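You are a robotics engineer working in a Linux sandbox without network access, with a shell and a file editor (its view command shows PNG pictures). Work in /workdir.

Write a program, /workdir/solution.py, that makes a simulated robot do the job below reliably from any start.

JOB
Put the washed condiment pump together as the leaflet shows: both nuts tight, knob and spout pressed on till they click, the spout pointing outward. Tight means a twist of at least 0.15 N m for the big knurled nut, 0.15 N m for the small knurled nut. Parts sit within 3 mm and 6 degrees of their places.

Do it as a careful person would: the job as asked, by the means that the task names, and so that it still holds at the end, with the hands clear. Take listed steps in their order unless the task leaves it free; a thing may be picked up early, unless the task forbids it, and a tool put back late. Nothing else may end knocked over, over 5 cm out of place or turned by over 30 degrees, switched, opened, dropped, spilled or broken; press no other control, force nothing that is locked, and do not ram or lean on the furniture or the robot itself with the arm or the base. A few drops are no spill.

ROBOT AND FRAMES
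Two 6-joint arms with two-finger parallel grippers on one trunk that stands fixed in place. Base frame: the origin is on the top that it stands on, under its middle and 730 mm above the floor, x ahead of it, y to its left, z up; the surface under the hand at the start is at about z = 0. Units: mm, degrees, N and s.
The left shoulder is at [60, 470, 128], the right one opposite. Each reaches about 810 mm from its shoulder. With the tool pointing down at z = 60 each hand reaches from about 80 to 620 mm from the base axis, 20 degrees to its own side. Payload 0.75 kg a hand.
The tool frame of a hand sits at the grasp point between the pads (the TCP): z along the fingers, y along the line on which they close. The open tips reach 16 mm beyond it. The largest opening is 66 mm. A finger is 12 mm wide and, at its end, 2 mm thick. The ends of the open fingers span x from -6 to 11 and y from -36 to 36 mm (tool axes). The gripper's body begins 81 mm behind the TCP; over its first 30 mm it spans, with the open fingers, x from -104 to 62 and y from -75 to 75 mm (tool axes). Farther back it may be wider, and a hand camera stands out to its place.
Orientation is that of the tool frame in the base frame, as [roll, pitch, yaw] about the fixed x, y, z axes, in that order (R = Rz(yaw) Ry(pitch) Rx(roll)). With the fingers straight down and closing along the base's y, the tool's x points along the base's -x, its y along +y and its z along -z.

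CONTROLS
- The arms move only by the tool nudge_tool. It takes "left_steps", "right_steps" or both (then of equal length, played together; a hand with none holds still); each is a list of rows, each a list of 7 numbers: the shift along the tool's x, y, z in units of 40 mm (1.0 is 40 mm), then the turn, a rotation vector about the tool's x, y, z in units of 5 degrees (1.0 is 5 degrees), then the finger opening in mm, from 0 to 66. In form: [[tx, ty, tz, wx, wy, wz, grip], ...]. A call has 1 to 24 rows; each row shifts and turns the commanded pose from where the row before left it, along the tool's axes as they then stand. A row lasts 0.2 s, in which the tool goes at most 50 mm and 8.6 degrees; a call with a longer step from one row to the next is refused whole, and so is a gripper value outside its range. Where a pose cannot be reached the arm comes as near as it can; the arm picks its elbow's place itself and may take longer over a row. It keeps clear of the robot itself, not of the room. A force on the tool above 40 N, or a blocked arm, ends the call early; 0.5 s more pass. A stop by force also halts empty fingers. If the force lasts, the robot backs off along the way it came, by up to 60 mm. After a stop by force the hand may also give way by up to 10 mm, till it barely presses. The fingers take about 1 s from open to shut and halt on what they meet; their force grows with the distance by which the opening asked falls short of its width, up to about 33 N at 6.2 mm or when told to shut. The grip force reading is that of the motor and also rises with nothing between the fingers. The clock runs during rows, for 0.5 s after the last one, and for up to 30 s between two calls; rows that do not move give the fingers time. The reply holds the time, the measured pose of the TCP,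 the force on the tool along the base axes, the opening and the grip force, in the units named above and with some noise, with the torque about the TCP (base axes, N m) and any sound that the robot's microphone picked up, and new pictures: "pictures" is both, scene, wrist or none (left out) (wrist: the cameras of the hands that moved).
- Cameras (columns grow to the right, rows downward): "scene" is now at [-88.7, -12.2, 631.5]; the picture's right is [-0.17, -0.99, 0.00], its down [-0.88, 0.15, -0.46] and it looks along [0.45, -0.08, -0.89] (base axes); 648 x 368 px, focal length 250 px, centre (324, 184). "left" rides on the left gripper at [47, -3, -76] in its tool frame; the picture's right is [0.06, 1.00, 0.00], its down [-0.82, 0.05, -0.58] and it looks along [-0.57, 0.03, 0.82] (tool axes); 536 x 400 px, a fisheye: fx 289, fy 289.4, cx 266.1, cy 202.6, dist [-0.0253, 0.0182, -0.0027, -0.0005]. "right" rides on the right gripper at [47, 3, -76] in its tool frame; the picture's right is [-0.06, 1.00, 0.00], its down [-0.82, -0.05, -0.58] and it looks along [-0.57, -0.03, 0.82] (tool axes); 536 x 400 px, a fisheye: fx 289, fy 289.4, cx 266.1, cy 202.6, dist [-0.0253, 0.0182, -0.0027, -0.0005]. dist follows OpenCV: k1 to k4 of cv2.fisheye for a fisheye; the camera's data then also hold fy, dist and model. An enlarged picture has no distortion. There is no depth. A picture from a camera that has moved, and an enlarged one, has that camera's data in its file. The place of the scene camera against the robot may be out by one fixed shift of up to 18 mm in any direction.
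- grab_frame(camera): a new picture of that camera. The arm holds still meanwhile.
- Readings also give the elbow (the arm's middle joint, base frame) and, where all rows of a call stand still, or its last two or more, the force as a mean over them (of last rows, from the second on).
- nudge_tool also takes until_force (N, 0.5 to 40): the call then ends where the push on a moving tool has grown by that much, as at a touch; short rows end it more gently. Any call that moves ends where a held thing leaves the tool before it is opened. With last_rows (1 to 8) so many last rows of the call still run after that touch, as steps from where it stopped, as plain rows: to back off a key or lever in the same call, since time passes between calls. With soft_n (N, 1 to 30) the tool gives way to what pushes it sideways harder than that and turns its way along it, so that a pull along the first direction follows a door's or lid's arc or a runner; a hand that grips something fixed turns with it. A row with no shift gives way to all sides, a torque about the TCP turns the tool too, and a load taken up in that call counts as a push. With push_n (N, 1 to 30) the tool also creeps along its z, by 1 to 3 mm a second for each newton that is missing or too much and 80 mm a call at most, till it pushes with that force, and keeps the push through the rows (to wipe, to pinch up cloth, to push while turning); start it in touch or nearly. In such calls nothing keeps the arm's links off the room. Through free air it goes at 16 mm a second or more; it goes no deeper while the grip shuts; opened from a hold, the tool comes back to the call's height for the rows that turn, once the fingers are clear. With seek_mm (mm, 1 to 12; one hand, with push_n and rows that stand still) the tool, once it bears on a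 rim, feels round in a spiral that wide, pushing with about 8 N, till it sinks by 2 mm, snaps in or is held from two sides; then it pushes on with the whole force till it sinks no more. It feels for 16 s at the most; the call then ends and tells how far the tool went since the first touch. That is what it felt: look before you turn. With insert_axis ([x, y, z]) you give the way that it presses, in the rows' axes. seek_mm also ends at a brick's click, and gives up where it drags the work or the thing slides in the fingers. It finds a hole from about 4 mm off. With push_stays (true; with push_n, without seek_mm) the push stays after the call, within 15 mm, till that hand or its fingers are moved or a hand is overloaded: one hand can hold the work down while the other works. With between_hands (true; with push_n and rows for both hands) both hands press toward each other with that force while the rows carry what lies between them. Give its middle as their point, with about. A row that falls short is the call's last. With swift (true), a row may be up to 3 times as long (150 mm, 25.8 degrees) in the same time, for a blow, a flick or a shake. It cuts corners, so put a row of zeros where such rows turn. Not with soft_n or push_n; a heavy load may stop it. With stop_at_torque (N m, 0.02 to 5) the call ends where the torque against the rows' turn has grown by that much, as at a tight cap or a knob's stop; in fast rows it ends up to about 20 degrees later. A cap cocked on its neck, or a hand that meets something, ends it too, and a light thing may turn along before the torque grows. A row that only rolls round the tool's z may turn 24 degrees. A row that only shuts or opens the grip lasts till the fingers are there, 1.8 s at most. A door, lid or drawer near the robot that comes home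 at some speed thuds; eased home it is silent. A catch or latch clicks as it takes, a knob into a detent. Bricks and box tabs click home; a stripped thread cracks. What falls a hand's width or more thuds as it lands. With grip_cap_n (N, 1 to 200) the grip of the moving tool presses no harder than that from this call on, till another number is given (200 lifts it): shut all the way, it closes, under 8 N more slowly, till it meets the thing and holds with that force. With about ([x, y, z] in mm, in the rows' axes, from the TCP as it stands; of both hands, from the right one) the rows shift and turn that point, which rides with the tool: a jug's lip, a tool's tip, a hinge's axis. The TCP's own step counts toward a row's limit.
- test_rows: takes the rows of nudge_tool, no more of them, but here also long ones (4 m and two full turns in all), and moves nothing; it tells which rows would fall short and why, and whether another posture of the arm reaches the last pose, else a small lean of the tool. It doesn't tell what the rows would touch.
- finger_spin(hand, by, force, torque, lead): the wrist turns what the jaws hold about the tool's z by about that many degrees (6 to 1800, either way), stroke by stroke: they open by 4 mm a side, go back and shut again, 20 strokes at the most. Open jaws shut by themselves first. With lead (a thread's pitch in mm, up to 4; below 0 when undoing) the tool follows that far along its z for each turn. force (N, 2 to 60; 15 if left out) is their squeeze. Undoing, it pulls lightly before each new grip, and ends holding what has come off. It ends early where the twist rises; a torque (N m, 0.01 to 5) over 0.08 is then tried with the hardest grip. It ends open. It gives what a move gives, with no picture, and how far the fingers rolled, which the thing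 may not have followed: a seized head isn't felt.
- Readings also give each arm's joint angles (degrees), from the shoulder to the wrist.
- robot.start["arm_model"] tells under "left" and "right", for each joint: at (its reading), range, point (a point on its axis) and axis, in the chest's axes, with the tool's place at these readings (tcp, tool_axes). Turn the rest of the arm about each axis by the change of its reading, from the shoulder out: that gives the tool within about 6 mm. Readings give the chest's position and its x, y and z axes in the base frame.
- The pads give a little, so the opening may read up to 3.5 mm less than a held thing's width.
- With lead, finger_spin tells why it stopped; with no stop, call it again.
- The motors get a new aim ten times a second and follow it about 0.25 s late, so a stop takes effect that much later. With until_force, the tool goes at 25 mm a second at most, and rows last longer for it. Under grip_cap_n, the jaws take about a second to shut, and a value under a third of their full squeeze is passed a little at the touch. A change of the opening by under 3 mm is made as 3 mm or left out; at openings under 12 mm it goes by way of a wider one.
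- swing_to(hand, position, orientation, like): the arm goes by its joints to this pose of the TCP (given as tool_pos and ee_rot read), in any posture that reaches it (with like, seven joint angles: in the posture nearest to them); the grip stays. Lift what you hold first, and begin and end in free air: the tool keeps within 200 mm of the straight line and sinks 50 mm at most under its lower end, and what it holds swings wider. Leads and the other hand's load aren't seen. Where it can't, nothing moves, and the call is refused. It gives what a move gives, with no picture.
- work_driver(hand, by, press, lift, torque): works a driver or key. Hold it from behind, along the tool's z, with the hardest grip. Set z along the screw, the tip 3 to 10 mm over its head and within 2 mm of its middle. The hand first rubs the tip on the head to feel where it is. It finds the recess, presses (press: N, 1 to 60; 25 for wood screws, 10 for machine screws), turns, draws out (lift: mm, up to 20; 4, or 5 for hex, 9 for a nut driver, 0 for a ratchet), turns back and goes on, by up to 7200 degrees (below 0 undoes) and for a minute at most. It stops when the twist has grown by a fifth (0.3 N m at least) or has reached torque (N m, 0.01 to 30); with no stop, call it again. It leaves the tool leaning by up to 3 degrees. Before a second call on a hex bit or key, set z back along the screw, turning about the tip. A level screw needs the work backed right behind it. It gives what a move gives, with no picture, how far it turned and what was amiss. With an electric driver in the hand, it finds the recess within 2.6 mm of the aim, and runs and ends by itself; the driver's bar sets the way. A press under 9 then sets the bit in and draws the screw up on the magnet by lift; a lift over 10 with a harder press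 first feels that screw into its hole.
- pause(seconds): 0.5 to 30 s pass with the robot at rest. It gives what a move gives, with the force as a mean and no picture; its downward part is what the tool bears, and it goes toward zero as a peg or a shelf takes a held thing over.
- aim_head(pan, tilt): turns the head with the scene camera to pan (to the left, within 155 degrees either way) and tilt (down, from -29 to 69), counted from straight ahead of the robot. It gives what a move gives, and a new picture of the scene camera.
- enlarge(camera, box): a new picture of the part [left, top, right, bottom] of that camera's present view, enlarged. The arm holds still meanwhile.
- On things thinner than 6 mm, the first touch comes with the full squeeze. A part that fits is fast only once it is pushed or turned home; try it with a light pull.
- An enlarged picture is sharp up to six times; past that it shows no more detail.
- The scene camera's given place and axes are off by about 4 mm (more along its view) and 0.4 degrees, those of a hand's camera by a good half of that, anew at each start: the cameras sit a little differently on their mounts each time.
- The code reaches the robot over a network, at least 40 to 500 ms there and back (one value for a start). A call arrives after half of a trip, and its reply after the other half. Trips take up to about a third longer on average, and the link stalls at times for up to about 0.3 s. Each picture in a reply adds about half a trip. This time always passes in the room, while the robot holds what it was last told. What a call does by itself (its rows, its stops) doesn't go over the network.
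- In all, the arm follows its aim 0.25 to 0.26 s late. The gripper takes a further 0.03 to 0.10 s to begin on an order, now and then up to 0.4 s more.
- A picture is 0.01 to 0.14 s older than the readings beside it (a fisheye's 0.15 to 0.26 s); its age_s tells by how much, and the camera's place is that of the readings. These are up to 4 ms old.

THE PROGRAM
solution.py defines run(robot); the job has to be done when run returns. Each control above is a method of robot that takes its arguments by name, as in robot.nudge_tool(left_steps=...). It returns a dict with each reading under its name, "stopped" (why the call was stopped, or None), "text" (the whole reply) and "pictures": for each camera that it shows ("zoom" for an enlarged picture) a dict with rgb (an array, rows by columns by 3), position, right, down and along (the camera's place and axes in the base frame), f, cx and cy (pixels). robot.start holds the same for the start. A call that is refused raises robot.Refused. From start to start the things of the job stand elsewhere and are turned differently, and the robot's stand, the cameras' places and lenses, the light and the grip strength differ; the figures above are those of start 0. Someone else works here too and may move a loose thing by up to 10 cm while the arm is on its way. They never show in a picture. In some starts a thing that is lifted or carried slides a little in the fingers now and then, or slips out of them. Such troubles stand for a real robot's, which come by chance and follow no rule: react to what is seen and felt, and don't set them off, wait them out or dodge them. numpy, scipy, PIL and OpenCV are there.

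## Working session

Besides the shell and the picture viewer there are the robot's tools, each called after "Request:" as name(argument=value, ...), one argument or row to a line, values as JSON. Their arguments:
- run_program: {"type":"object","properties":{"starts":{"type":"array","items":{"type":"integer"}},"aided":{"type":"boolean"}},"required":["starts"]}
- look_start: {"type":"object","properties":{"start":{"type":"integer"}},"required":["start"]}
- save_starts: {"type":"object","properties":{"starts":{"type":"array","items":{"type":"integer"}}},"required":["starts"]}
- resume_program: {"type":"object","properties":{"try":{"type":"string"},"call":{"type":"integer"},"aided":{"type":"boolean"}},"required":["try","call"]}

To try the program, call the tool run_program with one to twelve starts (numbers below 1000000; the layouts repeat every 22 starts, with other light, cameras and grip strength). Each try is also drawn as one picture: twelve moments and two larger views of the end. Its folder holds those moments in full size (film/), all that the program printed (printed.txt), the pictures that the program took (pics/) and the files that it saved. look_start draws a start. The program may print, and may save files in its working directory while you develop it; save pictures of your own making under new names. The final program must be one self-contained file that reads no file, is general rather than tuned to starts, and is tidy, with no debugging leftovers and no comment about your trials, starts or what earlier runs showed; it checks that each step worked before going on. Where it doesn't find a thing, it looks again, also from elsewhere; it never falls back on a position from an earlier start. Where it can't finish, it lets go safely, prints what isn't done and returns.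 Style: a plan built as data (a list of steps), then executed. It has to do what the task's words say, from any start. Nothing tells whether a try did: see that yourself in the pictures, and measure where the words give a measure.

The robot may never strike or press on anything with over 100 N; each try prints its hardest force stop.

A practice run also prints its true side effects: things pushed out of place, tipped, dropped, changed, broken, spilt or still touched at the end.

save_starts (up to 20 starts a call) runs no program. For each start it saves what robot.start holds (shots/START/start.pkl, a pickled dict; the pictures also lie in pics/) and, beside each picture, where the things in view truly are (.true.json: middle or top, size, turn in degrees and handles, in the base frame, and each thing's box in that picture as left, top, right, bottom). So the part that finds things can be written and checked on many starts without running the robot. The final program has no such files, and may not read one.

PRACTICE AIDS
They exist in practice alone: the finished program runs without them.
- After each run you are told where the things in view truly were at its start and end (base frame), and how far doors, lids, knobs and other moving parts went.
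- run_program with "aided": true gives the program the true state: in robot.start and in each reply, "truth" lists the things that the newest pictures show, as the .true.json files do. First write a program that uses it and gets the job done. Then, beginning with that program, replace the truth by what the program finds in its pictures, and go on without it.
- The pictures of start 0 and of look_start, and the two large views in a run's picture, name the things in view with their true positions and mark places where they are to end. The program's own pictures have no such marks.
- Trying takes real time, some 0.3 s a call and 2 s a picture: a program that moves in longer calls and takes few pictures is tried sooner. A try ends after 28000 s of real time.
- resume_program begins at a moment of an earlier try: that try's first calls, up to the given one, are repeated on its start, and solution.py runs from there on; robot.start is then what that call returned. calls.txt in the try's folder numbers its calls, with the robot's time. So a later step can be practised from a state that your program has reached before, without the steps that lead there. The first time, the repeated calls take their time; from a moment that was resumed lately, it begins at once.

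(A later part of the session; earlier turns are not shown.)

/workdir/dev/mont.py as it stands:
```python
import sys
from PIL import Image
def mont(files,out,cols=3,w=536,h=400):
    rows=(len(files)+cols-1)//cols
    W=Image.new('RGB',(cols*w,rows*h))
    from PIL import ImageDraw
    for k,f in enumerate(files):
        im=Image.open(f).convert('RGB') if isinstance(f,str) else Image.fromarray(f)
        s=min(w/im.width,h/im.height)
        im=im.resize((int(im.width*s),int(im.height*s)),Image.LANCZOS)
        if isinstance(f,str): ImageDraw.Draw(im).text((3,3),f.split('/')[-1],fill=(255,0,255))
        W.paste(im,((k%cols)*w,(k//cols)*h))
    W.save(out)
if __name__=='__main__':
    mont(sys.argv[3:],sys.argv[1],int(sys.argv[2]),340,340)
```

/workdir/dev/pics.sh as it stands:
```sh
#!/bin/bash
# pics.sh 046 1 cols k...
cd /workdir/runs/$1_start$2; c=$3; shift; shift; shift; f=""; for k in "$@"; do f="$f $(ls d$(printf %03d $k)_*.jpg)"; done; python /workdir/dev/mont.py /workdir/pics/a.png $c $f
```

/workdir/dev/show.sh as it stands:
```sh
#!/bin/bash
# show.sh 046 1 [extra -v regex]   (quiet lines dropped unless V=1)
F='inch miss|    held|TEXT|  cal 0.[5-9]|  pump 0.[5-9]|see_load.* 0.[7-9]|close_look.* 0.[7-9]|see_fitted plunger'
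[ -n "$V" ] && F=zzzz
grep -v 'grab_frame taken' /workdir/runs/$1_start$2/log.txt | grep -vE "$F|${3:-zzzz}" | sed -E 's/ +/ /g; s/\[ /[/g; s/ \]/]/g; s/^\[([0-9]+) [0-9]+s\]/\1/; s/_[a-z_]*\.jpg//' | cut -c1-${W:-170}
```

```bash
cd /workdir; W=200 dev/show.sh 057 23 | sed -n '/STEP 10/,/STEP 11/p' | head -90; cat src/50_arm.py
```

```text
412 STEP 10 put the spout on the riser robot 656 s cpu 139 MB 433
412 PLAN spout relay left cost 27.9 open 45 tilt 140.0 [-27. 48. 61. -40. 77. -78.] [-41. 35. 94. -55. 69. 123.] [457. 118. 19.] [295. 62. 14.]
413 go right [-2. -16. 94. -0. 102. -1.] miss [-1.48 1.19 3.47 -0.13 -0.47 0.01] lag [-0.13 -0.58 -0.48 0.07 0.03 0.05]
414 go left [-49. 3. 75. -0. 103. -49.] miss [-1.19 1.29 -2. 0.37 0.41 -0.34] lag [-0.01 -0.48 -0.68 0.03 0.04 -0.14]
416 go left [-52. 16. 65. 1. 98. 28.] miss [-0.78 -1.01 -1.96 0.19 -0.03 0.05] lag [0.08 -0.52 -0.78 -0.03 0.12 -0.04]
418 go left [-67. 30. 47. 16. 104. 87.] miss [-1.34 0.81 -1.77 0.32 0.43 -0.21] lag [0.08 -0.49 -0.95 0.08 0.1 -0.11]
421 go left [-33. -12. 105. -19. 86. -91.] miss [1.35 1.27 2.44 -0.13 -0.4 0.06] lag [-0.03 -0.41 -0.84 0.04 0.04 -0.18]
423 go left [-23. 47. 56. -38. 84. -79.] miss [0.23 0.1 -3.65 0.42 0.09 -0.09] lag [-0. -0.58 -0.75 -0.11 0.04 -0.15]
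424 cal 0.47 232 [-1.16 -0.05 -2.44 0.27 0.41 1.03] d144
426 glide miss [-1.02 -0.71 -3.73 0.13 0.17 0.11] F [-3.1 1.4 -0.4]
429 glide miss [-0.14 -0.35 -0.13 0.08 -0.16 -0.11] F [-3.6 1.7 -0.1]
433 grip 0 27.8 33.0
434 glide miss [-1.43 0.45 -1.87 0.03 0.23 -0.22] F [9. -4.3 -2.]
437 go left [-42. 32. 94. -54. 69. 121.] miss [1.6 -1.65 3.56 -0.22 -0.38 0.09] lag [0.1 -1.05 -0.78 -0.2 0.18 -0.18]
439 see_load spout 0.69 [0.39 0.36 0.19 -0.26 0.44 0.23] d148
440 glide miss [2.13 -2.94 8.7 -1.38 -0.86 -0.51] F [-4.4 4.4 3.4]
442 SETBACK in glide the left arm is held up
442 PRINT put the spout on the riser: the left arm is held up
443 grip 66.0 65.5 0.1
443 WITHDRAWN right None
445 glide miss [-0.11 0.08 -4.01 0.57 0.19 0.] F [5.7 -4. -2.7]
445 WITHDRAWN left spout
447 go left [-78. 40. 72. 36. 89. 59.] miss [-1.52 0.93 -3.6 0.06 0.37 0.57] lag [0.08 -0.89 -0.59 0.13 0.01 -0.29]
448 cal 1.00 24 [-0.3 0.37 -0.95 -0.06 0.32 -0.06] 
449 glide miss [-1.45 -1.68 7.02 -1.39 -1.18 0.8] F [-1.5 0.4 8.5]
450 glide miss [0.59 0.38 3.02 -0.23 -0.44 0.44] F [-0.9 2.6 5.1]
451 grip 41 41.0 0.0
452 SET ASIDE
452 PLAN spout relay left cost 25.8 open 45 tilt 140.0 [-78. 42. 72. 36. 87. 58.] [-42. 36. 94. -55. 68. 124.] [301. 31. 25.] [295. 62. 14.]
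453 go left [-81. 42. 63. 35. 96. 60.] miss [0.43 0.21 -0.64 -0.22 0.15 -0.2] lag [0.2 -0.71 -0.68 0.16 0.15 0.06]
454 cal 0.49 240 [3.36 2.25 0.1 -0.13 0.32 -0.11] d149
455 close_look spout 0.66 [-2.56 -1.63 -0.23 -2.11 -2.13 -0.06] d150
455 FIND ['spout'] 0.3 2s -> spout [299. 31. 20.] tilt 173 a0.41 d151
457 glide miss [-0.41 -0.2 -5.21 0.31 0.09 -0.02] F [0.1 -5.4 -2.]
460 glide miss [1.11 0.58 -2.67 0.1 0.09 0.39] F [2.3 -6.9 -1.8]
461 grip 0 27.8 33.1
462 glide miss [-0.75 1.18 -1.07 0.4 0.2 -0.05] F [0. -0.7 -2.7]
465 go left [-41. 33. 93. -53. 71. 122.] miss [0.64 2.76 0.1 0.28 -0.41 -0.5] lag [0.07 -1.05 -0.69 -0.03 0.09 0.07]
468 glide miss [-1.21 -4.5 10.77 -1.36 -0.13 -0.63] F [0.9 -1.5 9.1]
470 SETBACK in glide the left arm is held up
470 PRINT put the spout on the riser: the left arm is held up
471 grip 66.0 65.5 0.0
471 WITHDRAWN right None
473 glide miss [-0.07 1.51 -4.23 0.53 -0.27 -0.04] F [1.5 -1.3 -1.8]
473 WITHDRAWN left spout
477 go left [-88. 37. 75. 31. 93. 52.] miss [-0.13 -0.32 -0.8 -0.26 0.21 -0.09] lag [0.17 -0.71 -0.52 0.27 -0.12 -0.]
480 glide miss [0.41 0.54 -0.63 0.13 -0.07 -0.15] F [-0.3 -1.3 0.3]
482 glide miss [0.32 0.04 4.17 0.12 -0.21 -0.4] F [-2.6 2. 7.4]
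483 grip 41 40.8 0.1
486 SET ASIDE
486 PLAN spout relay left cost 26.8 open 45 tilt -130.0 [-90. 44. 72. 38. 98. -132.] [-45. 33. 93. -45. 63. -64.] [210. 30. 26.] [295. 62. 14.]
490 go left [-93. 47. 60. 37. 107. -128.] miss [-0.32 -0.69 -1.86 0.06 0.17 -0.01] lag [0.09 -0.76 -0.68 0.3 0.08 -0.06]
492 close_look spout 0.59 [3.48 8.03 0.18 -0.47 -4.37 -14.65] d158
492 FIND ['spout'] 0.3 2s -> d159
492 PLAN spout relay left cost 26.7 open 45 tilt -110.0 [-47. 37. 99. -64. 82. 138.] [-56. 25. 99. -8. 35. -138.] [210. 34. 28.] [327. 49. 14.]
499 go left [-40. 36. 94. -59. 89. 136.] miss [2.41 0.24 -0.86 0.26 -0.15 -0.35] lag [0.04 -0.93 -0.37 0.09 -0.07 0.06]
500 cal 0.48 352 [0.63 2.17 -0.55 0.21 0.15 0.01] d160
501 PLAN spout relay left cost 27.1 open 45 tilt -130.0 [-90. 45. 71. 38. 100. -138.] [-45. 33. 93. -45. 63. -64.] [211. 35. 29.] [295. 62. 14.]
509 go left [-94. 48. 58. 38. 110. -134.] miss [-1.38 0.88 -4.06 0.06 0.18 -0.11] lag [0.09 -0.95 -0.63 0.21 0.15 0.22]
513 glide miss [-0.15 0.45 -3.37 0.08 0.27 0.11] F [0.4 -10.5 -1.2]
517 glide miss [-0.69 -0.34 -0.7 0.17 0.24 -0.18] F [-1.5 -4.1 -1.3]
522 grip 0 27.6 32.9
524 glide miss [-0.25 0.75 -2.83 0.42 -0.11 0.11] F [-0.1 -6.6 -2.4]
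531 go left [-45. 29. 92. -41. 65. -68.] miss [-0.21 1.75 -0.98 0.27 -0.38 -0.46] lag [0.1 -0.97 -0.71 0.16 0.23 0.06]
535 SETBACK in glide the left arm is held up
535 PRINT put the spout on the riser: the left arm is held up
536 grip 66.0 65.5 0.1
536 WITHDRAWN right None
538 glide miss [0.01 0.77 -1.15 0.16 -0.19 -0.58] F [-0.1 -1.5 -1.3]
538 WITHDRAWN left spout
539 go left [-55. 38. 76. -29. 90. -48.] miss [1.09 2.25 0.28 0.13 -0.03 -0.13] lag [0.02 -0.9 -0.8 0.07 0.17 -0.03]
541 glide miss [0.56 -1.62 5.68 -1.18 -0.03 -1.05] F [2.5 -2.1 6.1]
542 glide miss [1.69 -1.27 7.41 -1.52 0.16 -0.76] F [1.9 0.4 10.4]
543 grip 41 41.5 0.0
544 SET ASIDE
544 PLAN spout direct right cost 9.4 open 45 tilt 50.0 [87. 49. 59. -41. 82. -84.] [41. 26. 84. 24. 115. -149.] [211. 29. 21.] [250. -194. 118.]
545 go left [2. -16. 94. 1. 101. 3.] miss [0.07 0.33 2.93 0.1 -0.43 -0.02] lag [-0.02 -0.74 -0.37 0.01 -0.08 -0.3]
549 go right [91. 48. 54. -39. 89. -85.] miss [0.14 -0.11 -7.97 -0.53 0.15 0.01] lag [-0.11 -0.9 -0.49 0.01 0.14 0.01]
550 FIND ['second collar'] 0.5 0s -> d167
551 FIND ['spout'] 0.3 2s -> spout [216. 26. 13.] tilt 95 a0.48 d169
552 close_look spout 0.69 [-2.34 1.36 4.28 2.41 -0.32 1.43] d170
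554 glide miss [0.66 -1.4 -1.71 -0.3 0.45 -0.27] F [0.5 -7.5 -0.6]
558 glide miss [0.33 -1.24 -1.6 -0.22 0.17 -0.34] F [0.2 -3.8 -0.8]
563 grip 0 27.4 33.0
565 glide miss [0.3 -0.01 -4.19 -0.25 -0.19 -0.24] F [-0.5 5.6 -1.]
570 go right [43. 21. 87. 25. 116. -147.] miss [0.81 -0.01 0.79 0.06 -0.79 0.18] lag [-0.04 -1.17 -0.26 -0.01 0.07 -0.03]
572 OFFSET [-18.55 -4.2 21.25] lean 1.1
573 glide miss [1.27 0. 1.42 0.06 -0.41 -0.25] F [1.8 0.9 -1.2]
574 OFFSET [3.86 0.33 10.15] lean 6.8
575 glide miss [-0.36 -1.5 1.03 0.15 -0.11 -0.06] F [-3.3 -2.7 -2.2]


# ---------------------------------------------------------------------------
# An arm: where its tool truly is, and how to get it where it should be.
# ---------------------------------------------------------------------------

FRICTION = vec(0.14, 0.72, 0.45, 0.17, 0.22, 0.1)
JERK = vec(0.6, 0.15, 0.55, 0.2, 0.25, 0.1)
STIFFNESS = vec(4500, 4500, 4500, 2000, 2000, 2000)  # N mm a degree
TIP = 16.5
PAD, EDGE = vec(2, 0, 0), vec(8.5, 0, 0)
WIDEST = 66.0
HAND = [block((-18, 18), (-75, 75), (-100, -76)), block((-110, -60), (-28, 28), (-135, -98)),
        block((38, 62), (-14, 14), (-94, -68)), block((-62, 45), (-22, 22), (-130, -84)),
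        block((-35, 35), (-32, 32), (-210, -130))]

KNUCKLES = np.array([(0, 0, 0, 35), (0, 0, -88, 30), (0, 55, -88, 35), (0, -55, -88, 35), (-85, 0, -115, 28),
                     (50, 0, -80, 10), (0, 0, -160, 48)], float)


def finger(side, opening):
    sections = ((TIP, (-4, 8.5), (0, 2.5)), (-35, (-20, 22), (2, 24)), (-52, (-25, 27), (4, 27)),
                (-78, (-20, 20), (7, 27)))
    return Hull([(x, side * (opening / 2 + u), z) for z, xs, us in sections for x in xs for u in us])


@functools.lru_cache(maxsize=None)
def jaws(opening):
    return Thing("fingers", [finger(1, opening), finger(-1, opening)])


def row(step, grip):
    """A row for this step of the tool, rounded as the robot rounds it, and the step that it then is."""
    shift, twist = np.round(step[:3, 3], 1), np.round(rotvec_of(step[:3, :3]), 2)
    return [*(shift / 40).tolist(), *(twist / 5).tolist(), grip], frame(shift, turn(twist))


class Link:
    """The robot's controls, its latest readings, and how many snaps it has heard."""

    def __init__(self, robot):
        self.robot, self.now, self.snaps = robot, robot.start, 0

    def __call__(self, control, **arguments):
        try:
            reply = getattr(self.robot, control)(**arguments)
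        except self.robot.Refused as refusal:
            raise Setback(f"the robot refused a move ({refusal})") from refusal
        self.now = {**self.now, **reply}
        self.snaps += "snap" in reply["text"]
        return reply


class Arm:
    """errors holds the offsets of the joints, of the arm's base and of the camera's mount, as the
    camera has shown them so far. lag is how far the joints' aims lie from where they come to rest.
    adrift: a move was cut short, so that the aim is known only roughly till the next swing."""

    def __init__(self, link, side):
        self.link, self.side = link, side
        start = link.robot.start
        self.chain = Chain(start["arm_model"][side], start["chest position"])
        self.aim, self.adrift = self.read_pose, True
        self.lag = vec(0, -0.5, -0.5, 0, 0.1, 0)
        self.grip = min(WIDEST, self.width)
        self.lens = View(start["pictures"][side])
        self.mount = inverse(self.read_pose) @ self.lens.told
        self.errors = np.zeros(18)
        self.doubt = spread(1.5, 1.5, 1.5, 3, 3, 3, 5, 5, 5, 0.3, 0.3, 0.3, 2.5, 2.5, 2.5, 0.3, 0.3, 0.3)
        self.held = None

    def reading(self, name):
        return np.array(self.link.now[f"{self.side}_{name}"], float)

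    @property
    def width(self):
        return float(self.reading("width"))

    @property
    def read_pose(self):
        return frame(self.reading("tool_pos"), Rotation.from_euler("xyz", self.reading("ee_rot"), True).as_matrix())

    @property
    def q(self):
        """The joint angles, made finer by the tool's reading."""
        q = self.reading("joint angles")[JOINTS] * self.chain.signs
        weight = vec(1, 1, 1, 1.4, 1.4, 1.4) * 0.7
        J = self.chain.jacobian(q) * weight[:, None]
        return q + np.linalg.solve(J.T @ J + np.eye(6), J.T @ (difference(self.read_pose, self.chain.pose(q)) * weight))

    def pose_at(self, q, errors=None):
        errors = self.errors if errors is None else errors
        return motion(errors[6:12], self.chain.shoulder) @ self.chain.pose(q + errors[:6])

    def camera_at(self, q, errors=None):
        errors = self.errors if errors is None else errors
        return self.pose_at(q, errors) @ self.mount @ motion(errors[12:], 0 * Z)

    @property
    def tool(self):
        return self.pose_at(self.q)

    @property
    def fingers(self):
        return jaws(round(self.width)).at(self.tool)

    @property
    def load(self):
        """The held thing, in the base frame."""
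        return self.held.moved(self.tool)

    def own_room(self, T):
        """About how far the hand is, in these poses, from where the robot holds it off its own body."""
        balls = KNUCKLES[:, :3] @ np.swapaxes(T[..., :3, :3], -1, -2) + T[..., None, :3, 3]
        rooms = []
        for foot, way, radius in ((self.chain.shoulder * (1, 1, 0), 53 * Z, 109), (0 * Z, 44 * Z, 53),
                                  (22 * X, vec(-189, 0, 560), 27)):
            along = np.clip((balls - foot) @ way / (way @ way), 0, 1)
            rooms.append((norm(balls - foot - along[..., None] * way, axis=-1) - KNUCKLES[:, 3] - radius).min(-1))
        return np.min(rooms, axis=0)

    def postures(self, T):
        """The joint angles that bring the tool to poses; NaN where the arm is not at ease."""
        q = self.chain.postures(inverse(motion(self.errors[6:12], self.chain.shoulder)) @ T) - self.errors[:6]
        q[..., 5] = wrap(q[..., 5])
        easy = (self.chain.room(q) > 3) & (q[..., 2] > 30) & (np.abs(q[..., 3]) < 135) & (q[..., 4] > 12)
        return np.where((easy & (self.own_room(T) > -12))[..., None], q, np.nan)

    def line(self, q, T, mm=10.0):
        """Joint angles along the straight way from posture q to a pose, or None."""
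        begin = self.pose_at(q)
        way = difference(T, begin)
        count = int(max(norm(way[:3]) / mm, norm(way[3:]) / 5)) + 1
        path = self.postures(np.array([between(begin, T, (k + 1) / count) for k in range(count)]))
        return list(path) if (np.abs(np.diff([q, *path], axis=0)) < 25).all() else None

    def sweep(self, a, b, mm=30.0):
        """Joint angles along the way from one posture to another."""
        poses = [self.chain.pose(q) for q in np.linspace(a, b, 9)]
        steps = np.array([difference(*pair) for pair in zip(poses, poses[1:])])
        count = int(8 * max(norm(steps[:, :3], axis=1).max() / mm, norm(steps[:, 3:], axis=1).max() / 6)) + 1
        return list(np.linspace(a, b, count + 1)[1:])

    def send(self, rows, **options):
        """Plays rows. Tells whether they ended at a stop that the options ask for."""
        for first in range(0, len(rows), 24):
            width = self.width
            reply = self.link("nudge_tool", **{f"{self.side}_steps": rows[first:first + 24]}, **options)
            if reply["stopped"]:
                self.aim, self.adrift = self.chain.pose(self.q + self.lag), True
                if not options:
                    raise Setback(f"the {self.side} arm was {reply['stopped']}")
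                return True
            if self.held is not None and self.width < width - 5:
                raise Setback(f"the {self.held.name} has slipped")
        return False

    def play(self, aims):
        """Sends the tool's aim through the poses."""
        rows = []
        for aim in aims:
            way = difference(aim, self.aim)
            for left in range(int(max(norm(way[:3]) / 48, norm(way[3:]) / 8.3)) + 1, 0, -1):
                numbers, step = row(inverse(self.aim) @ between(self.aim, aim, 1 / left), self.grip)
                self.aim = self.aim @ step
                rows.append(numbers)
        self.send(rows)

    def may_follow(self, path):
        """Whether the robot would let the hand go along a path. Near its body, the robot is asked."""
        stages = np.unique(np.linspace(0, len(path) - 1, 24).round().astype(int))
        poses = [self.aim] + [self.chain.pose(path[k] + self.lag) for k in stages]
        if self.own_room(np.array(poses)).min() > 45:
            return True
        rows = [row(inverse(a) @ b, self.grip)[0] for a, b in zip(poses, poses[1:])]
        return "fall short" not in self.link("test_rows", **{f"{self.side}_steps": rows})["text"]

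    def follow(self, path, learn=0.4):
        """Drives the joints along a path, each aimed ahead by its friction, then takes the strain off."""
        if not self.may_follow(path):
            raise Setback("the hand would come too near the robot's body")
        begin = self.q
        ahead = FRICTION * np.clip(np.diff([begin, *path], axis=0) / 0.03, -1, 1)
        aims = [begin + ahead[0], *(path + ahead), path[-1] + ahead[-1], path[-1]]
        self.play([self.chain.pose(q + self.lag) for q in aims])
        if norm(difference(self.tool, self.pose_at(path[-1]))[:3]) > 14:
            self.rest()
            raise Setback(f"the {self.side} arm is held up")
        if not self.adrift:
            moved = np.ptp([begin, *path], axis=0) > 0.02
            self.lag = self.lag + learn * np.where(moved, 1, 0.5) * np.clip(path[-1] - self.q, -1, 1)

    def swing(self, T, **posture):
        angles = Rotation.from_matrix(T[:3, :3]).as_euler("xyz", True)
        self.link("swing_to", hand=self.side, position=T[:3, 3].tolist(), orientation=angles.tolist(), **posture)
        self.aim, self.adrift = T, False

    def anchor(self):
        """Makes the aim known again by a swing on the spot, where the robot allows one."""
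        if self.adrift:
            with contextlib.suppress(Setback):
                self.swing(self.chain.pose(self.q + self.lag), like=self.reading("joint angles").tolist())

    def rest(self):
        self.play([self.chain.pose(self.q + self.lag)])

    def bear_down(self, q, newtons):
        """Aims the joints so that, at rest on something in posture q, the hand pushes straight down."""
        torques = -newtons * np.degrees(self.chain.jacobian(q)[2])
        self.play([self.chain.pose(q + self.lag + torques / STIFFNESS)] * 2)

    def glide(self, T, mm=10.0, learn=0.4):
        path = self.line(self.q, T, mm)
        if path is None:
            raise Setback("the arm does not reach there")
        self.follow(path, learn)

    def back_off(self, mm):
        """Draws the hand back along its fingers, by so much or as far as it easily goes."""
        for share in (1, 0.7, 0.4):
            path = self.line(self.q, self.tool @ frame(-share * mm * Z))
            if path is not None and self.may_follow(path):
                return self.follow(path)
        self.glide(shifted(self.tool, 0.5 * mm * Z))

    def trace(self, poses, rows):
        """Goes through poses that lie close together, in so many rows from each to the next."""
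        stages = [self.q, *self.postures(np.array(poses))]
        if np.isnan(stages).any():
            raise Setback("the arm does not reach there")
        path = [q for a, b in zip(stages, stages[1:]) for q in np.linspace(a, b, rows + 1)[1:]]
        self.follow(path, learn=0)

    def inch(self, T, point, swivel):
        """A small move by as few joints as will do, since each sticks and slips. What counts is a
        point in the tool's frame; swivel is the mm that a degree's turn about the vertical is worth."""
        q, tool = self.q, self.tool
        weight = vec(1, 1, 0.6, 0.3, 0.3, swivel)
        wanted = np.r_[apply(T, point) - apply(tool, point), difference(T, tool)[3:]] * weight
        J = self.chain.jacobian(q + self.errors[:6])
        J[:3] += np.radians(np.cross(J[3:].T, tool[:3, :3] @ point)).T
        J *= weight[:, None]
        options = []
        for used in itertools.product((0, 1), repeat=6):
            step = np.linalg.solve((J * used).T @ (J * used) + 0.005 * np.eye(6), (J * used).T @ wanted)
            options.append((norm(wanted - J @ step) ** 2 + norm(JERK * used) ** 2, step))
        step = min(options, key=lambda option: option[0])[1]
        self.follow(list(np.linspace(q, q + step, int(norm(wanted[:3]) / 1.5) + 2)[1:]))

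    def settle(self, T, point=PAD, mm=0.6, swivel=0.1, tries=4):
        for _ in range(tries):
            miss = np.r_[apply(T, point) - apply(self.tool, point), difference(T, self.tool)[5]]
            if norm(miss * (1, 1, 0.3, swivel)) < mm:
                break
            self.inch(T, point, swivel)

        self.grip = float(np.clip(opening, 0, WIDEST))
        self.play([self.aim])

    def roll(self, degrees, step=23.0, **options):
        """Turns the hand about its own axis alone. Tells whether it was stopped."""
        count = int(abs(degrees) / step) + 1
        twist = round(degrees / count, 2)
        self.aim = self.aim @ frame(R=turn(Z * twist * count))
        return self.send([[0, 0, 0, 0, 0, twist / 5, self.grip]] * count, **options)

    def view(self, around=None):
        """A picture from the hand's camera: whole, or enlarged round some points."""
        camera = self.camera_at(self.q)
        if around is None:
            return View(self.link("grab_frame", camera=self.side)["pictures"][self.side], camera)
        self.lens.T, size = camera, self.lens.size
        pixels = np.clip(self.lens.project(around), 0, size)
        half = np.clip(np.ptp(pixels, axis=0).max() / 2 + 15, 80, 150)
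        middle = np.clip((pixels.min(0) + pixels.max(0)) / 2, half, size - half)
        box = [int(edge) for edge in (*(middle - half), *(middle + half))]
        return View(self.link("enlarge", camera=self.side, box=box)["pictures"]["zoom"], camera)

    def calibrate(self, view, things, hiders, rolls=(0,)):
        """Corrects the arm's errors, and the view's pose, by things whose places are known. Tells
        whether they show well enough for that."""
        q = self.q
        camera = self.camera_at(q)
        H = np.transpose([difference(self.camera_at(q, self.errors + 0.01 * e), camera) * 100 for e in np.eye(18)])
        lever = np.eye(6)
        lever[:3, 3:] = np.radians(np.cross(np.eye(3), view.eye - view.on_level(view.centre, 0)[0])).T
        doubt = H @ self.doubt @ H.T + spread(0.3, 0.3, 0.3, 0.08, 0.08, 0.08) \
            + lever @ spread(0.5, 0.5, 0.4, 0.15, 0.15, 0.2) @ lever.T
        found = sight(things, view, view.eye, doubt, hiders, rolls)
        if found.share < 0.55 or found.count < 60:
            return False
        shown = difference(inverse(found.move) @ camera, camera)
        gain = self.doubt @ H.T
        self.errors = self.errors + gain @ np.linalg.solve(doubt, shown)
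        self.doubt = self.doubt - gain @ found.information @ np.linalg.solve(np.eye(6) + doubt @ found.information, gain.T)
        view.T = self.camera_at(q) @ inverse(camera) @ view.T
        return True
```

```bash
cd /workdir; W=400 dev/show.sh 057 23 | head -8; grep -n "roll 280 True" -B3 -A3 runs/057_start40/log.txt | cut -c1-140; dev/pics.sh 057 23 2 1 2 3 4; ls runs/057_start23/d00[1-5]*; ls runs/057_start40/state*
```

```text
0 STEP 0 find the parts robot 0 s cpu 0 MB 97
2 SWING right [2. 0.9 -4. -0.1 1. 0.] [1.53 0.92 0.92]
4 SWING left [2.5 0.1 -4.2 0.1 1. -0.2] [2. 0.06 0.77]
14 FIND ['first leaflet', 'second leaflet'] 0.22 0s -> first leaflet [542. -190. 131.] tilt 120 a0.58; second leaflet [540. 541. 131.] tilt 120 a0.54 d001
14 FIND ['peg board', 'drying board'] 0.35 3s -> drying board [316. -389. 10.] tilt 0 a0.53 d002
14 FIND ['body'] 0.35 2s -> body [254. -156. 64.] tilt 0 a0.68 d003
14 FIND 8 0.6 7s -> small nut [125. -243. 7.] tilt 0 a0.78; big nut [215. -496. 16.] tilt 13 a0.72; knob [360. -165. 13.] tilt 0 a0.73; inlet ball [50. -102. 9.] tilt 0 a0.89; outlet ball [309. -62. 7.] tilt 0 a0.77 
14 FIND 6 0.35 19s -> cover plate [389. -391. 24.] tilt 0 a0.65; spring [259. -261. 29.] tilt 0 a0.57; spout [457. 118. 19.] tilt 178 a0.50; first collar [388. -260. 8.] tilt 0 a0.79 d004
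314-[247 949s]     bear 8 [ 0.   -0.   -0.09 -0.01  0.01 -0.  ] [-0.7 -0.5  4.5]
315-[249 967s] STOPPED nudge_tool stopped in row 20 (right hand): the torque grew by the amount asked; the commanded pose is now the measure
316-[249 967s] TEXT nudge_tool stopped in row 20 (right hand): the torque grew by the amount asked; the commanded pose is now the measured o
317:[249 967s]     roll 280 True j6 114.0 [-0.14 -0.05 -0.23] [-1.   0.1  0.1]
318-[250 969s]     bear 20 [-0.03  0.08 -0.42 -0.02 -0.03  0.72] [ 1.4  2.3 20.8]
319-[251 971s]     roll 2 False j6 113.5 [0.03 0.15 0.15] [ 1.2  0.7 17.7]
320-[252 973s]     roll 2 False j6 114.9 [-0.02  0.14  0.23] [ 1.5  0.3 18.6]
--
424-[337 1182s]     bear 8 [-0.09  0.1  -0.11  0.02 -0.01  0.01] [3.3 3.8 7.3]
425-[339 1203s] STOPPED nudge_tool stopped in row 23 (right hand): the torque grew by the amount asked; the commanded pose is now the measur
426-[339 1203s] TEXT nudge_tool stopped in row 23 (right hand): the torque grew by the amount asked; the commanded pose is now the measured 
427:[339 1203s]     roll 280 True j6 130.3 [ 0.   -0.29 -0.18] [-1.2 -0.7  1.7]
428-[340 1205s]     bear 20 [-0.28  0.5  -0.9   0.1   0.04  0.3 ] [ 0.6  2.5 20.3]
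429-[341 1207s]     roll 2 False j6 131.5 [ 0.05 -0.07 -0.1 ] [ 1.  -0.7 16.6]
430-[342 1209s]     roll 2 False j6 133.3 [-0.08  0.03 -0.11] [ 2.8  2.1 15.9]
runs/057_start23/d001_find.jpg
runs/057_start23/d002.pkl
runs/057_start23/d002_find.jpg
runs/057_start23/d003_find.jpg
runs/057_start23/d004_find.jpg
runs/057_start23/d005.pkl
runs/057_start23/d005_find.jpg
runs/057_start40/state_0.pkl
runs/057_start40/state_1.pkl
runs/057_start40/state_10.pkl
runs/057_start40/state_11.pkl
runs/057_start40/state_12.pkl
runs/057_start40/state_13.pkl
runs/057_start40/state_14.pkl
runs/057_start40/state_15.pkl
runs/057_start40/state_16.pkl
runs/057_start40/state_17.pkl
runs/057_start40/state_2.pkl
runs/057_start40/state_3.pkl
runs/057_start40/state_4.pkl
runs/057_start40/state_5.pkl
runs/057_start40/state_6.pkl
runs/057_start40/state_7.pkl
runs/057_start40/state_8.pkl
runs/057_start40/state_9.pkl
runs/057_start40/state_r454.pkl
```

View /workdir/runs/057_start23/d004_find.jpg

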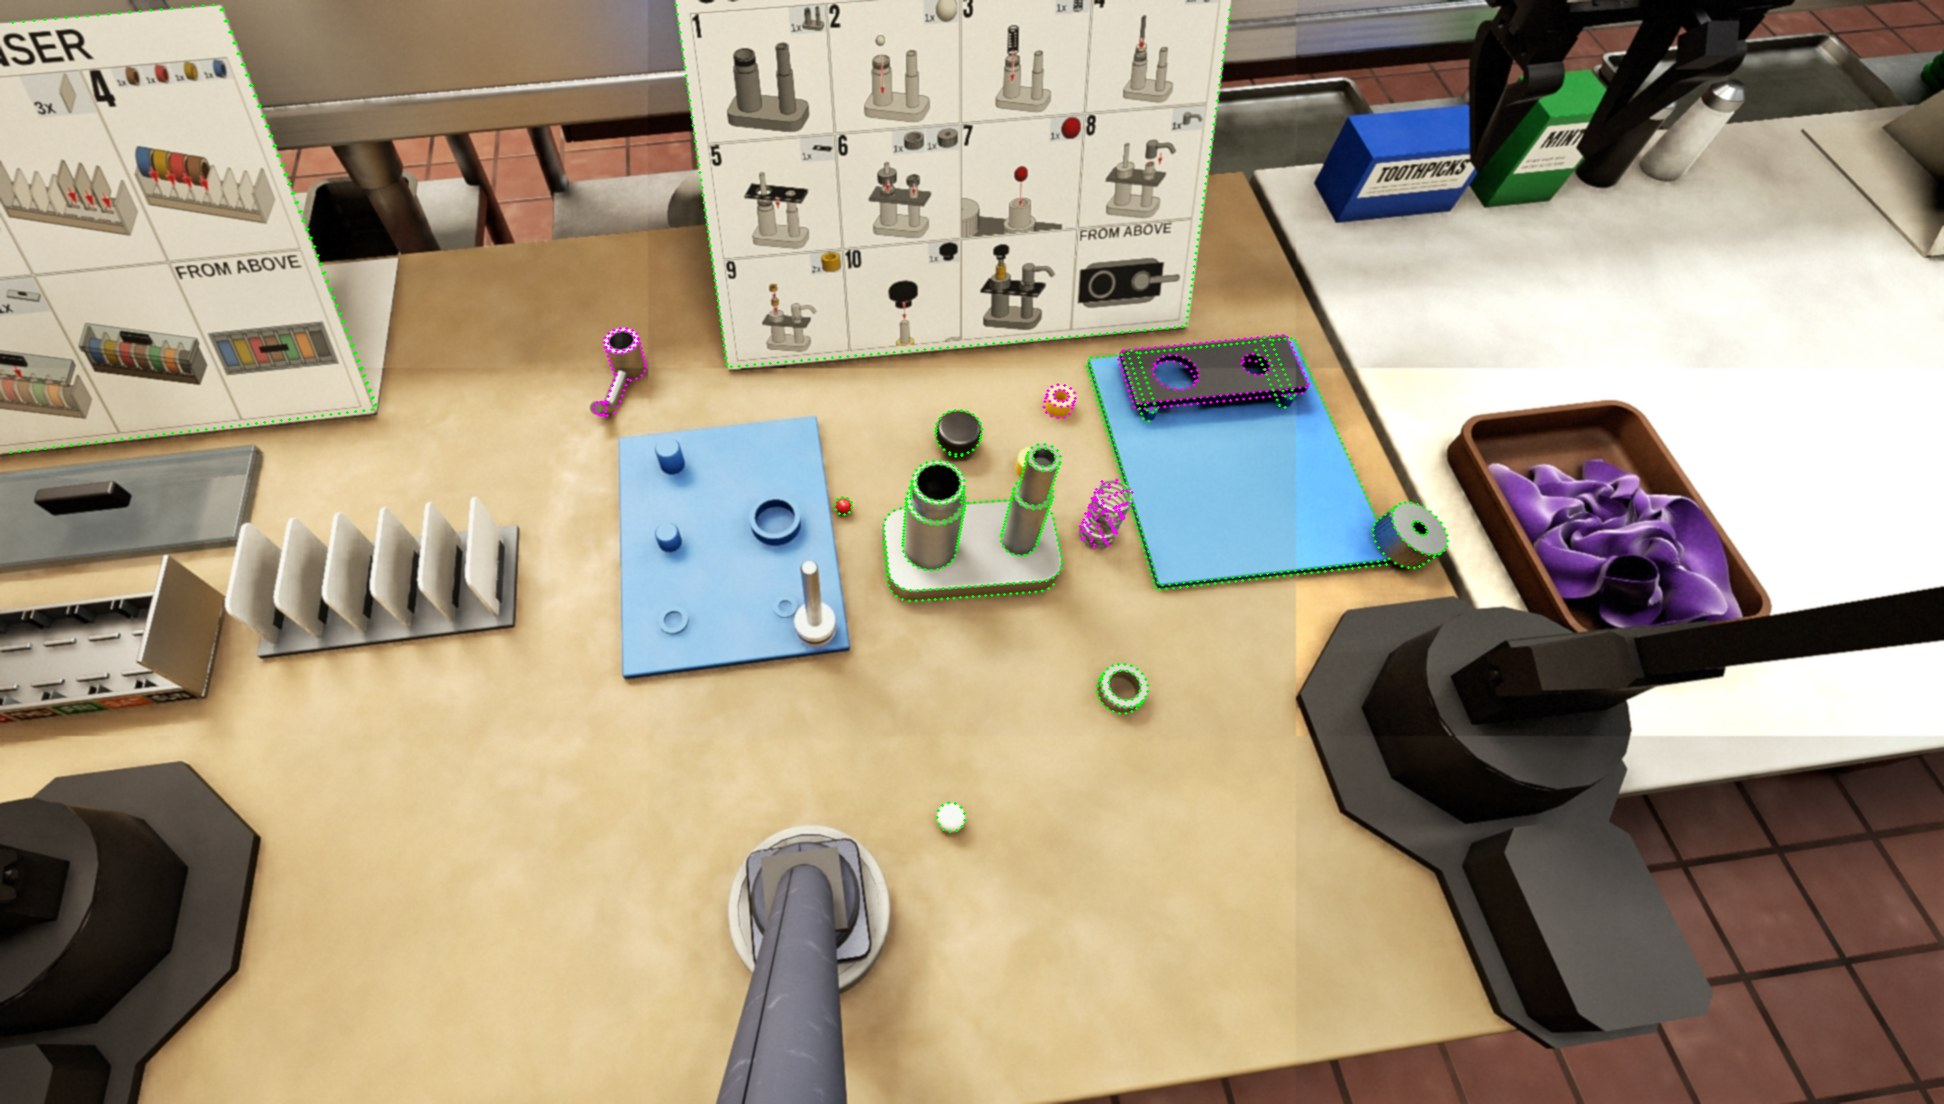

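```bash
cd /workdir; W=260 dev/show.sh 057 23 | sed -n '9,40p'; grep -h "FIND \['peg" runs/05[0-7]*/log.txt | sed -E 's/.*-> //; s/ +/ /g; s/tilt 0//g' | cut -c1-120
```

```text
24 FIND ['second collar', 'plunger'] 0.5 2s -> d005
25 go right [49. 4. 74. -0. 103. 49.] miss [1.51 -0.31 -2.78 -0.52 0.33 -0.09] lag [0.06 -0.69 -0.48 0.04 0.03 0.04]
27 go right [51. 17. 64. -0. 100. -28.] miss [-0.23 1.88 -2.34 -0.27 0.09 -0.01] lag [-0.02 -0.86 -0.41 0.07 0.02 -0.05]
29 go right [67. 31. 47. -15. 105. -86.] miss [-1.39 0.98 -2.58 -0.11 0.45 0.26] lag [-0.04 -0.93 -0.47 -0.08 0.05 -0.]
32 go right [33. -13. 106. 20. 87. 92.] miss [0.05 -1.67 2.77 0.35 -0.58 0.11] lag [0.06 -0.69 -0.49 -0.07 0.05 0.16]
34 go right [36. -1. 98. -1. 79. 7.] miss [-0.19 1.45 -0.64 -0.26 0.03 -0.21] lag [-0.07 -0.8 -0.41 0.02 0. -0.07]
35 FIND ['second collar', 'plunger'] 0.5 1s -> d006
36 go right [56. -13. 107. 0. 85. -3.] miss [0.09 -0.25 -0.11 0.36 -0.07 0.05] lag [-0.01 -0.7 -0.52 -0.04 0.15 0.01]
37 FIND ['second collar', 'plunger'] 0.5 1s -> d007
38 go right [47. 10. 92. 5. 60. -13.] miss [-0.87 -0.49 -2.25 -0.19 0.11 0.06] lag [-0.03 -0.71 -0.66 -0.02 0.21 0.02]
39 FIND ['second collar', 'plunger'] 0.5 1s -> d008
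40 go right [64. 4. 90. 8. 71. -26.] miss [0.71 -1.18 1.68 -0.04 0. 0.02] lag [0.04 -0.65 -0.6 -0.03 0.07 0.08]
41 FIND ['second collar', 'plunger'] 0.5 1s -> d009
42 go right [7. 0. 92. 1. 87. -22.] miss [-0.33 0.62 0.6 -0.03 0.03 -0.08] lag [-0.01 -0.64 -0.57 -0.02 0.02 -0.01]
43 FIND ['second collar', 'plunger'] 0.5 1s -> second collar [327. -220. 8.] tilt 0 a0.75 d010
44 go right [15. -38. 125. 0. 92. -14.] miss [-1.61 -0.64 2.15 0.05 -0.48 -0.19] lag [-0.02 -0.37 -0.56 0.01 -0.07 -0.09]
45 FIND ['plunger'] 0.5 1s -> d011
47 go right [60. 35. 52. 0. 62. 1.] miss [-1.49 -0.92 -7.55 -0.67 0.31 0.17] lag [-0.05 -0.41 -0.96 0.02 0.08 -0.05]
48 FIND ['plunger'] 0.5 1s -> d012
49 go right [70. 26. 67. 8. 69. -20.] miss [-0.71 1.8 -6.6 -0.52 0.33 0.02] lag [-0.09 -0.75 -0.86 -0.03 0.09 -0.08]
50 FIND ['plunger'] 0.5 1s -> d013
52 go right [-2. -16. 93. -0. 102. -1.] miss [-0.38 -0.9 5.23 -0.11 -0.75 0.03] lag [-0.04 -0.61 -0.59 0. -0.02 -0.01]
62 FIND ['plunger'] 0.35 1s -> d014
63 go right [35. -1. 98. -0. 79. 6.] miss [0.51 -2.72 -1.27 -0.02 -0.06 0.03] lag [0.12 -0.53 -0.78 0.01 0.11 0.16]
64 FIND ['plunger'] 0.35 1s -> d015
65 go right [57. -14. 107. 0. 85. -2.] miss [-3.02 0.41 0.81 0.2 -0.05 -0.04] lag [-0.08 -0.37 -0.87 -0.01 0.12 -0.05]
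66 FIND ['plunger'] 0.35 1s -> d016
67 go right [47. 10. 91. 5. 61. -14.] miss [2.12 -2.73 -2.24 -0.35 0.46 -0.15] lag [0.12 -0.49 -0.84 -0.1 -0.04 0.1]
68 FIND ['plunger'] 0.35 1s -> plunger [199. -20. 49.] tilt 0 a0.56 d017
68 STEP 1 put the inlet ball into the barrel robot 125 s cpu 55 MB 433
68 PLAN inlet ball direct right cost 2.9 open 35 tilt -0.0 [91. 14. 113. 0. 54. 2.] [60. 10. 96. 0. 75. 79.] [50. -102. 9.] [256. -123. 106.]
72 go right [91. 9. 108. 0. 64. 2.] miss [-2.09 3.48 0.18 0.19 -0. 0.23] lag [-0.01 -0.68 -0.56 -0.09 -0.06 0.06]
peg board [343. 35. 16.]  a0.62; drying board [ 348. -386. 10.]  a0.57 d002_find.jpg
peg board [343. 35. 16.]  a0.62; drying board [ 343. -384. 10.]  a0.51 d002_find.jpg
peg board [343. 35. 16.]  a0.63; drying board [ 344. -384. 10.]  a0.56 d002_find.jpg
peg board [342. 35. 16.]  a0.57; drying board [ 358. -401. 10.]  a0.49 d002_find.jpg
peg board [302. 77. 16.]  a0.60; drying board [ 343. -384. 10.]  a0.51 d002_find.jpg
peg board [343. 35. 16.]  a0.58; drying board [ 343. -366. 10.]  a0.53 d002_find.jpg
peg board [342. 35. 16.]  a0.59; drying board [ 361. -376. 10.]  a0.48 d002_find.jpg
peg board [343. 35. 16.]  a0.62; drying board [ 348. -386. 10.]  a0.56 d002_find.jpg
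peg board [343. 35. 16.]  a0.59; drying board [ 350. -373. 10.]  a0.50 d002_find.jpg
peg board [320. 29. 16.]  a0.60; drying board [ 354. -397. 10.]  a0.45 d002_find.jpg
peg board [344. 35. 16.]  a0.63; drying board [ 368. -370. 10.]  a0.55 d002_find.jpg
peg board [343. 35. 16.]  a0.60; drying board [ 363. -402. 10.]  a0.51 d002_find.jpg
peg board [302. 77. 16.]  a0.57; drying board [ 343. -384. 10.]  a0.45 d002_find.jpg
peg board [343. 35. 16.]  a0.62; drying board [ 362. -377. 10.]  a0.52 d002_find.jpg
peg board [337. 51. 16.]  a0.61; drying board [ 344. -385. 10.]  a0.54 d002_find.jpg
peg board [343. 35. 16.]  a0.62; drying board [ 348. -386. 10.]  a0.56 d002_find.jpg
peg board [343. 35. 16.]  a0.59; drying board [ 350. -373. 10.]  a0.51 d002_find.jpg
peg board [292. 52. 16.]  a0.56; drying board [ 326. -377. 10.]  a0.54 d002_find.jpg
peg board [380. 75. 16.]  a0.63; drying board [ 373. -390. 10.]  a0.43 d002_find.jpg
peg board [355. 30. 16.]  a0.59; drying board [ 354. -393. 10.]  a0.54 d002_find.jpg
peg board [302. 77. 16.]  a0.58; drying board [ 343. -384. 10.]  a0.46 d002_find.jpg
peg board [293. -15. 16.]  a0.56; drying board [ 314. -430. 10.]  a0.37 d002_find.jpg
peg board [343. 35. 16.]  a0.60; drying board [ 362. -377. 10.]  a0.56 d002_find.jpg
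peg board [355. 73. 16.]  a0.61; drying board [ 377. -405. 10.]  a0.47 d002_find.jpg
drying board [ 316. -389. 10.]  a0.53 d002_find.jpg
peg board [343. 35. 16.]  a0.59; drying board [ 298. -400. 10.]  a0.43 d002_find.jpg
peg board [343. 35. 16.]  a0.59; drying board [ 342. -377. 10.]  a0.54 d002_find.jpg
peg board [343. 35. 16.]  a0.60; drying board [ 344. -365. 10.]  a0.42 d002_find.jpg
peg board [344. 35. 16.]  a0.74; drying board [ 344. -385. 10.]  a0.57 d002_find.jpg
peg board [276. 21. 16.]  a0.58; drying board [ 343. -384. 10.]  a0.43 d002_find.jpg
peg board [343. 35. 16.]  a0.61; drying board [ 343. -384. 10.]  a0.44 d002_find.jpg
peg board [343. 35. 16.]  a0.64; drying board [ 351. -374. 10.]  a0.56 d002_find.jpg
peg board [319. 28. 16.]  a0.56; drying board [ 353. -396. 10.]  a0.48 d002_find.jpg
peg board [345. 35. 16.]  a0.62; drying board [ 369. -371. 10.]  a0.53 d002_find.jpg
peg board [379. 75. 16.]  a0.57; drying board [ 373. -389. 10.]  a0.40 d002_find.jpg
```

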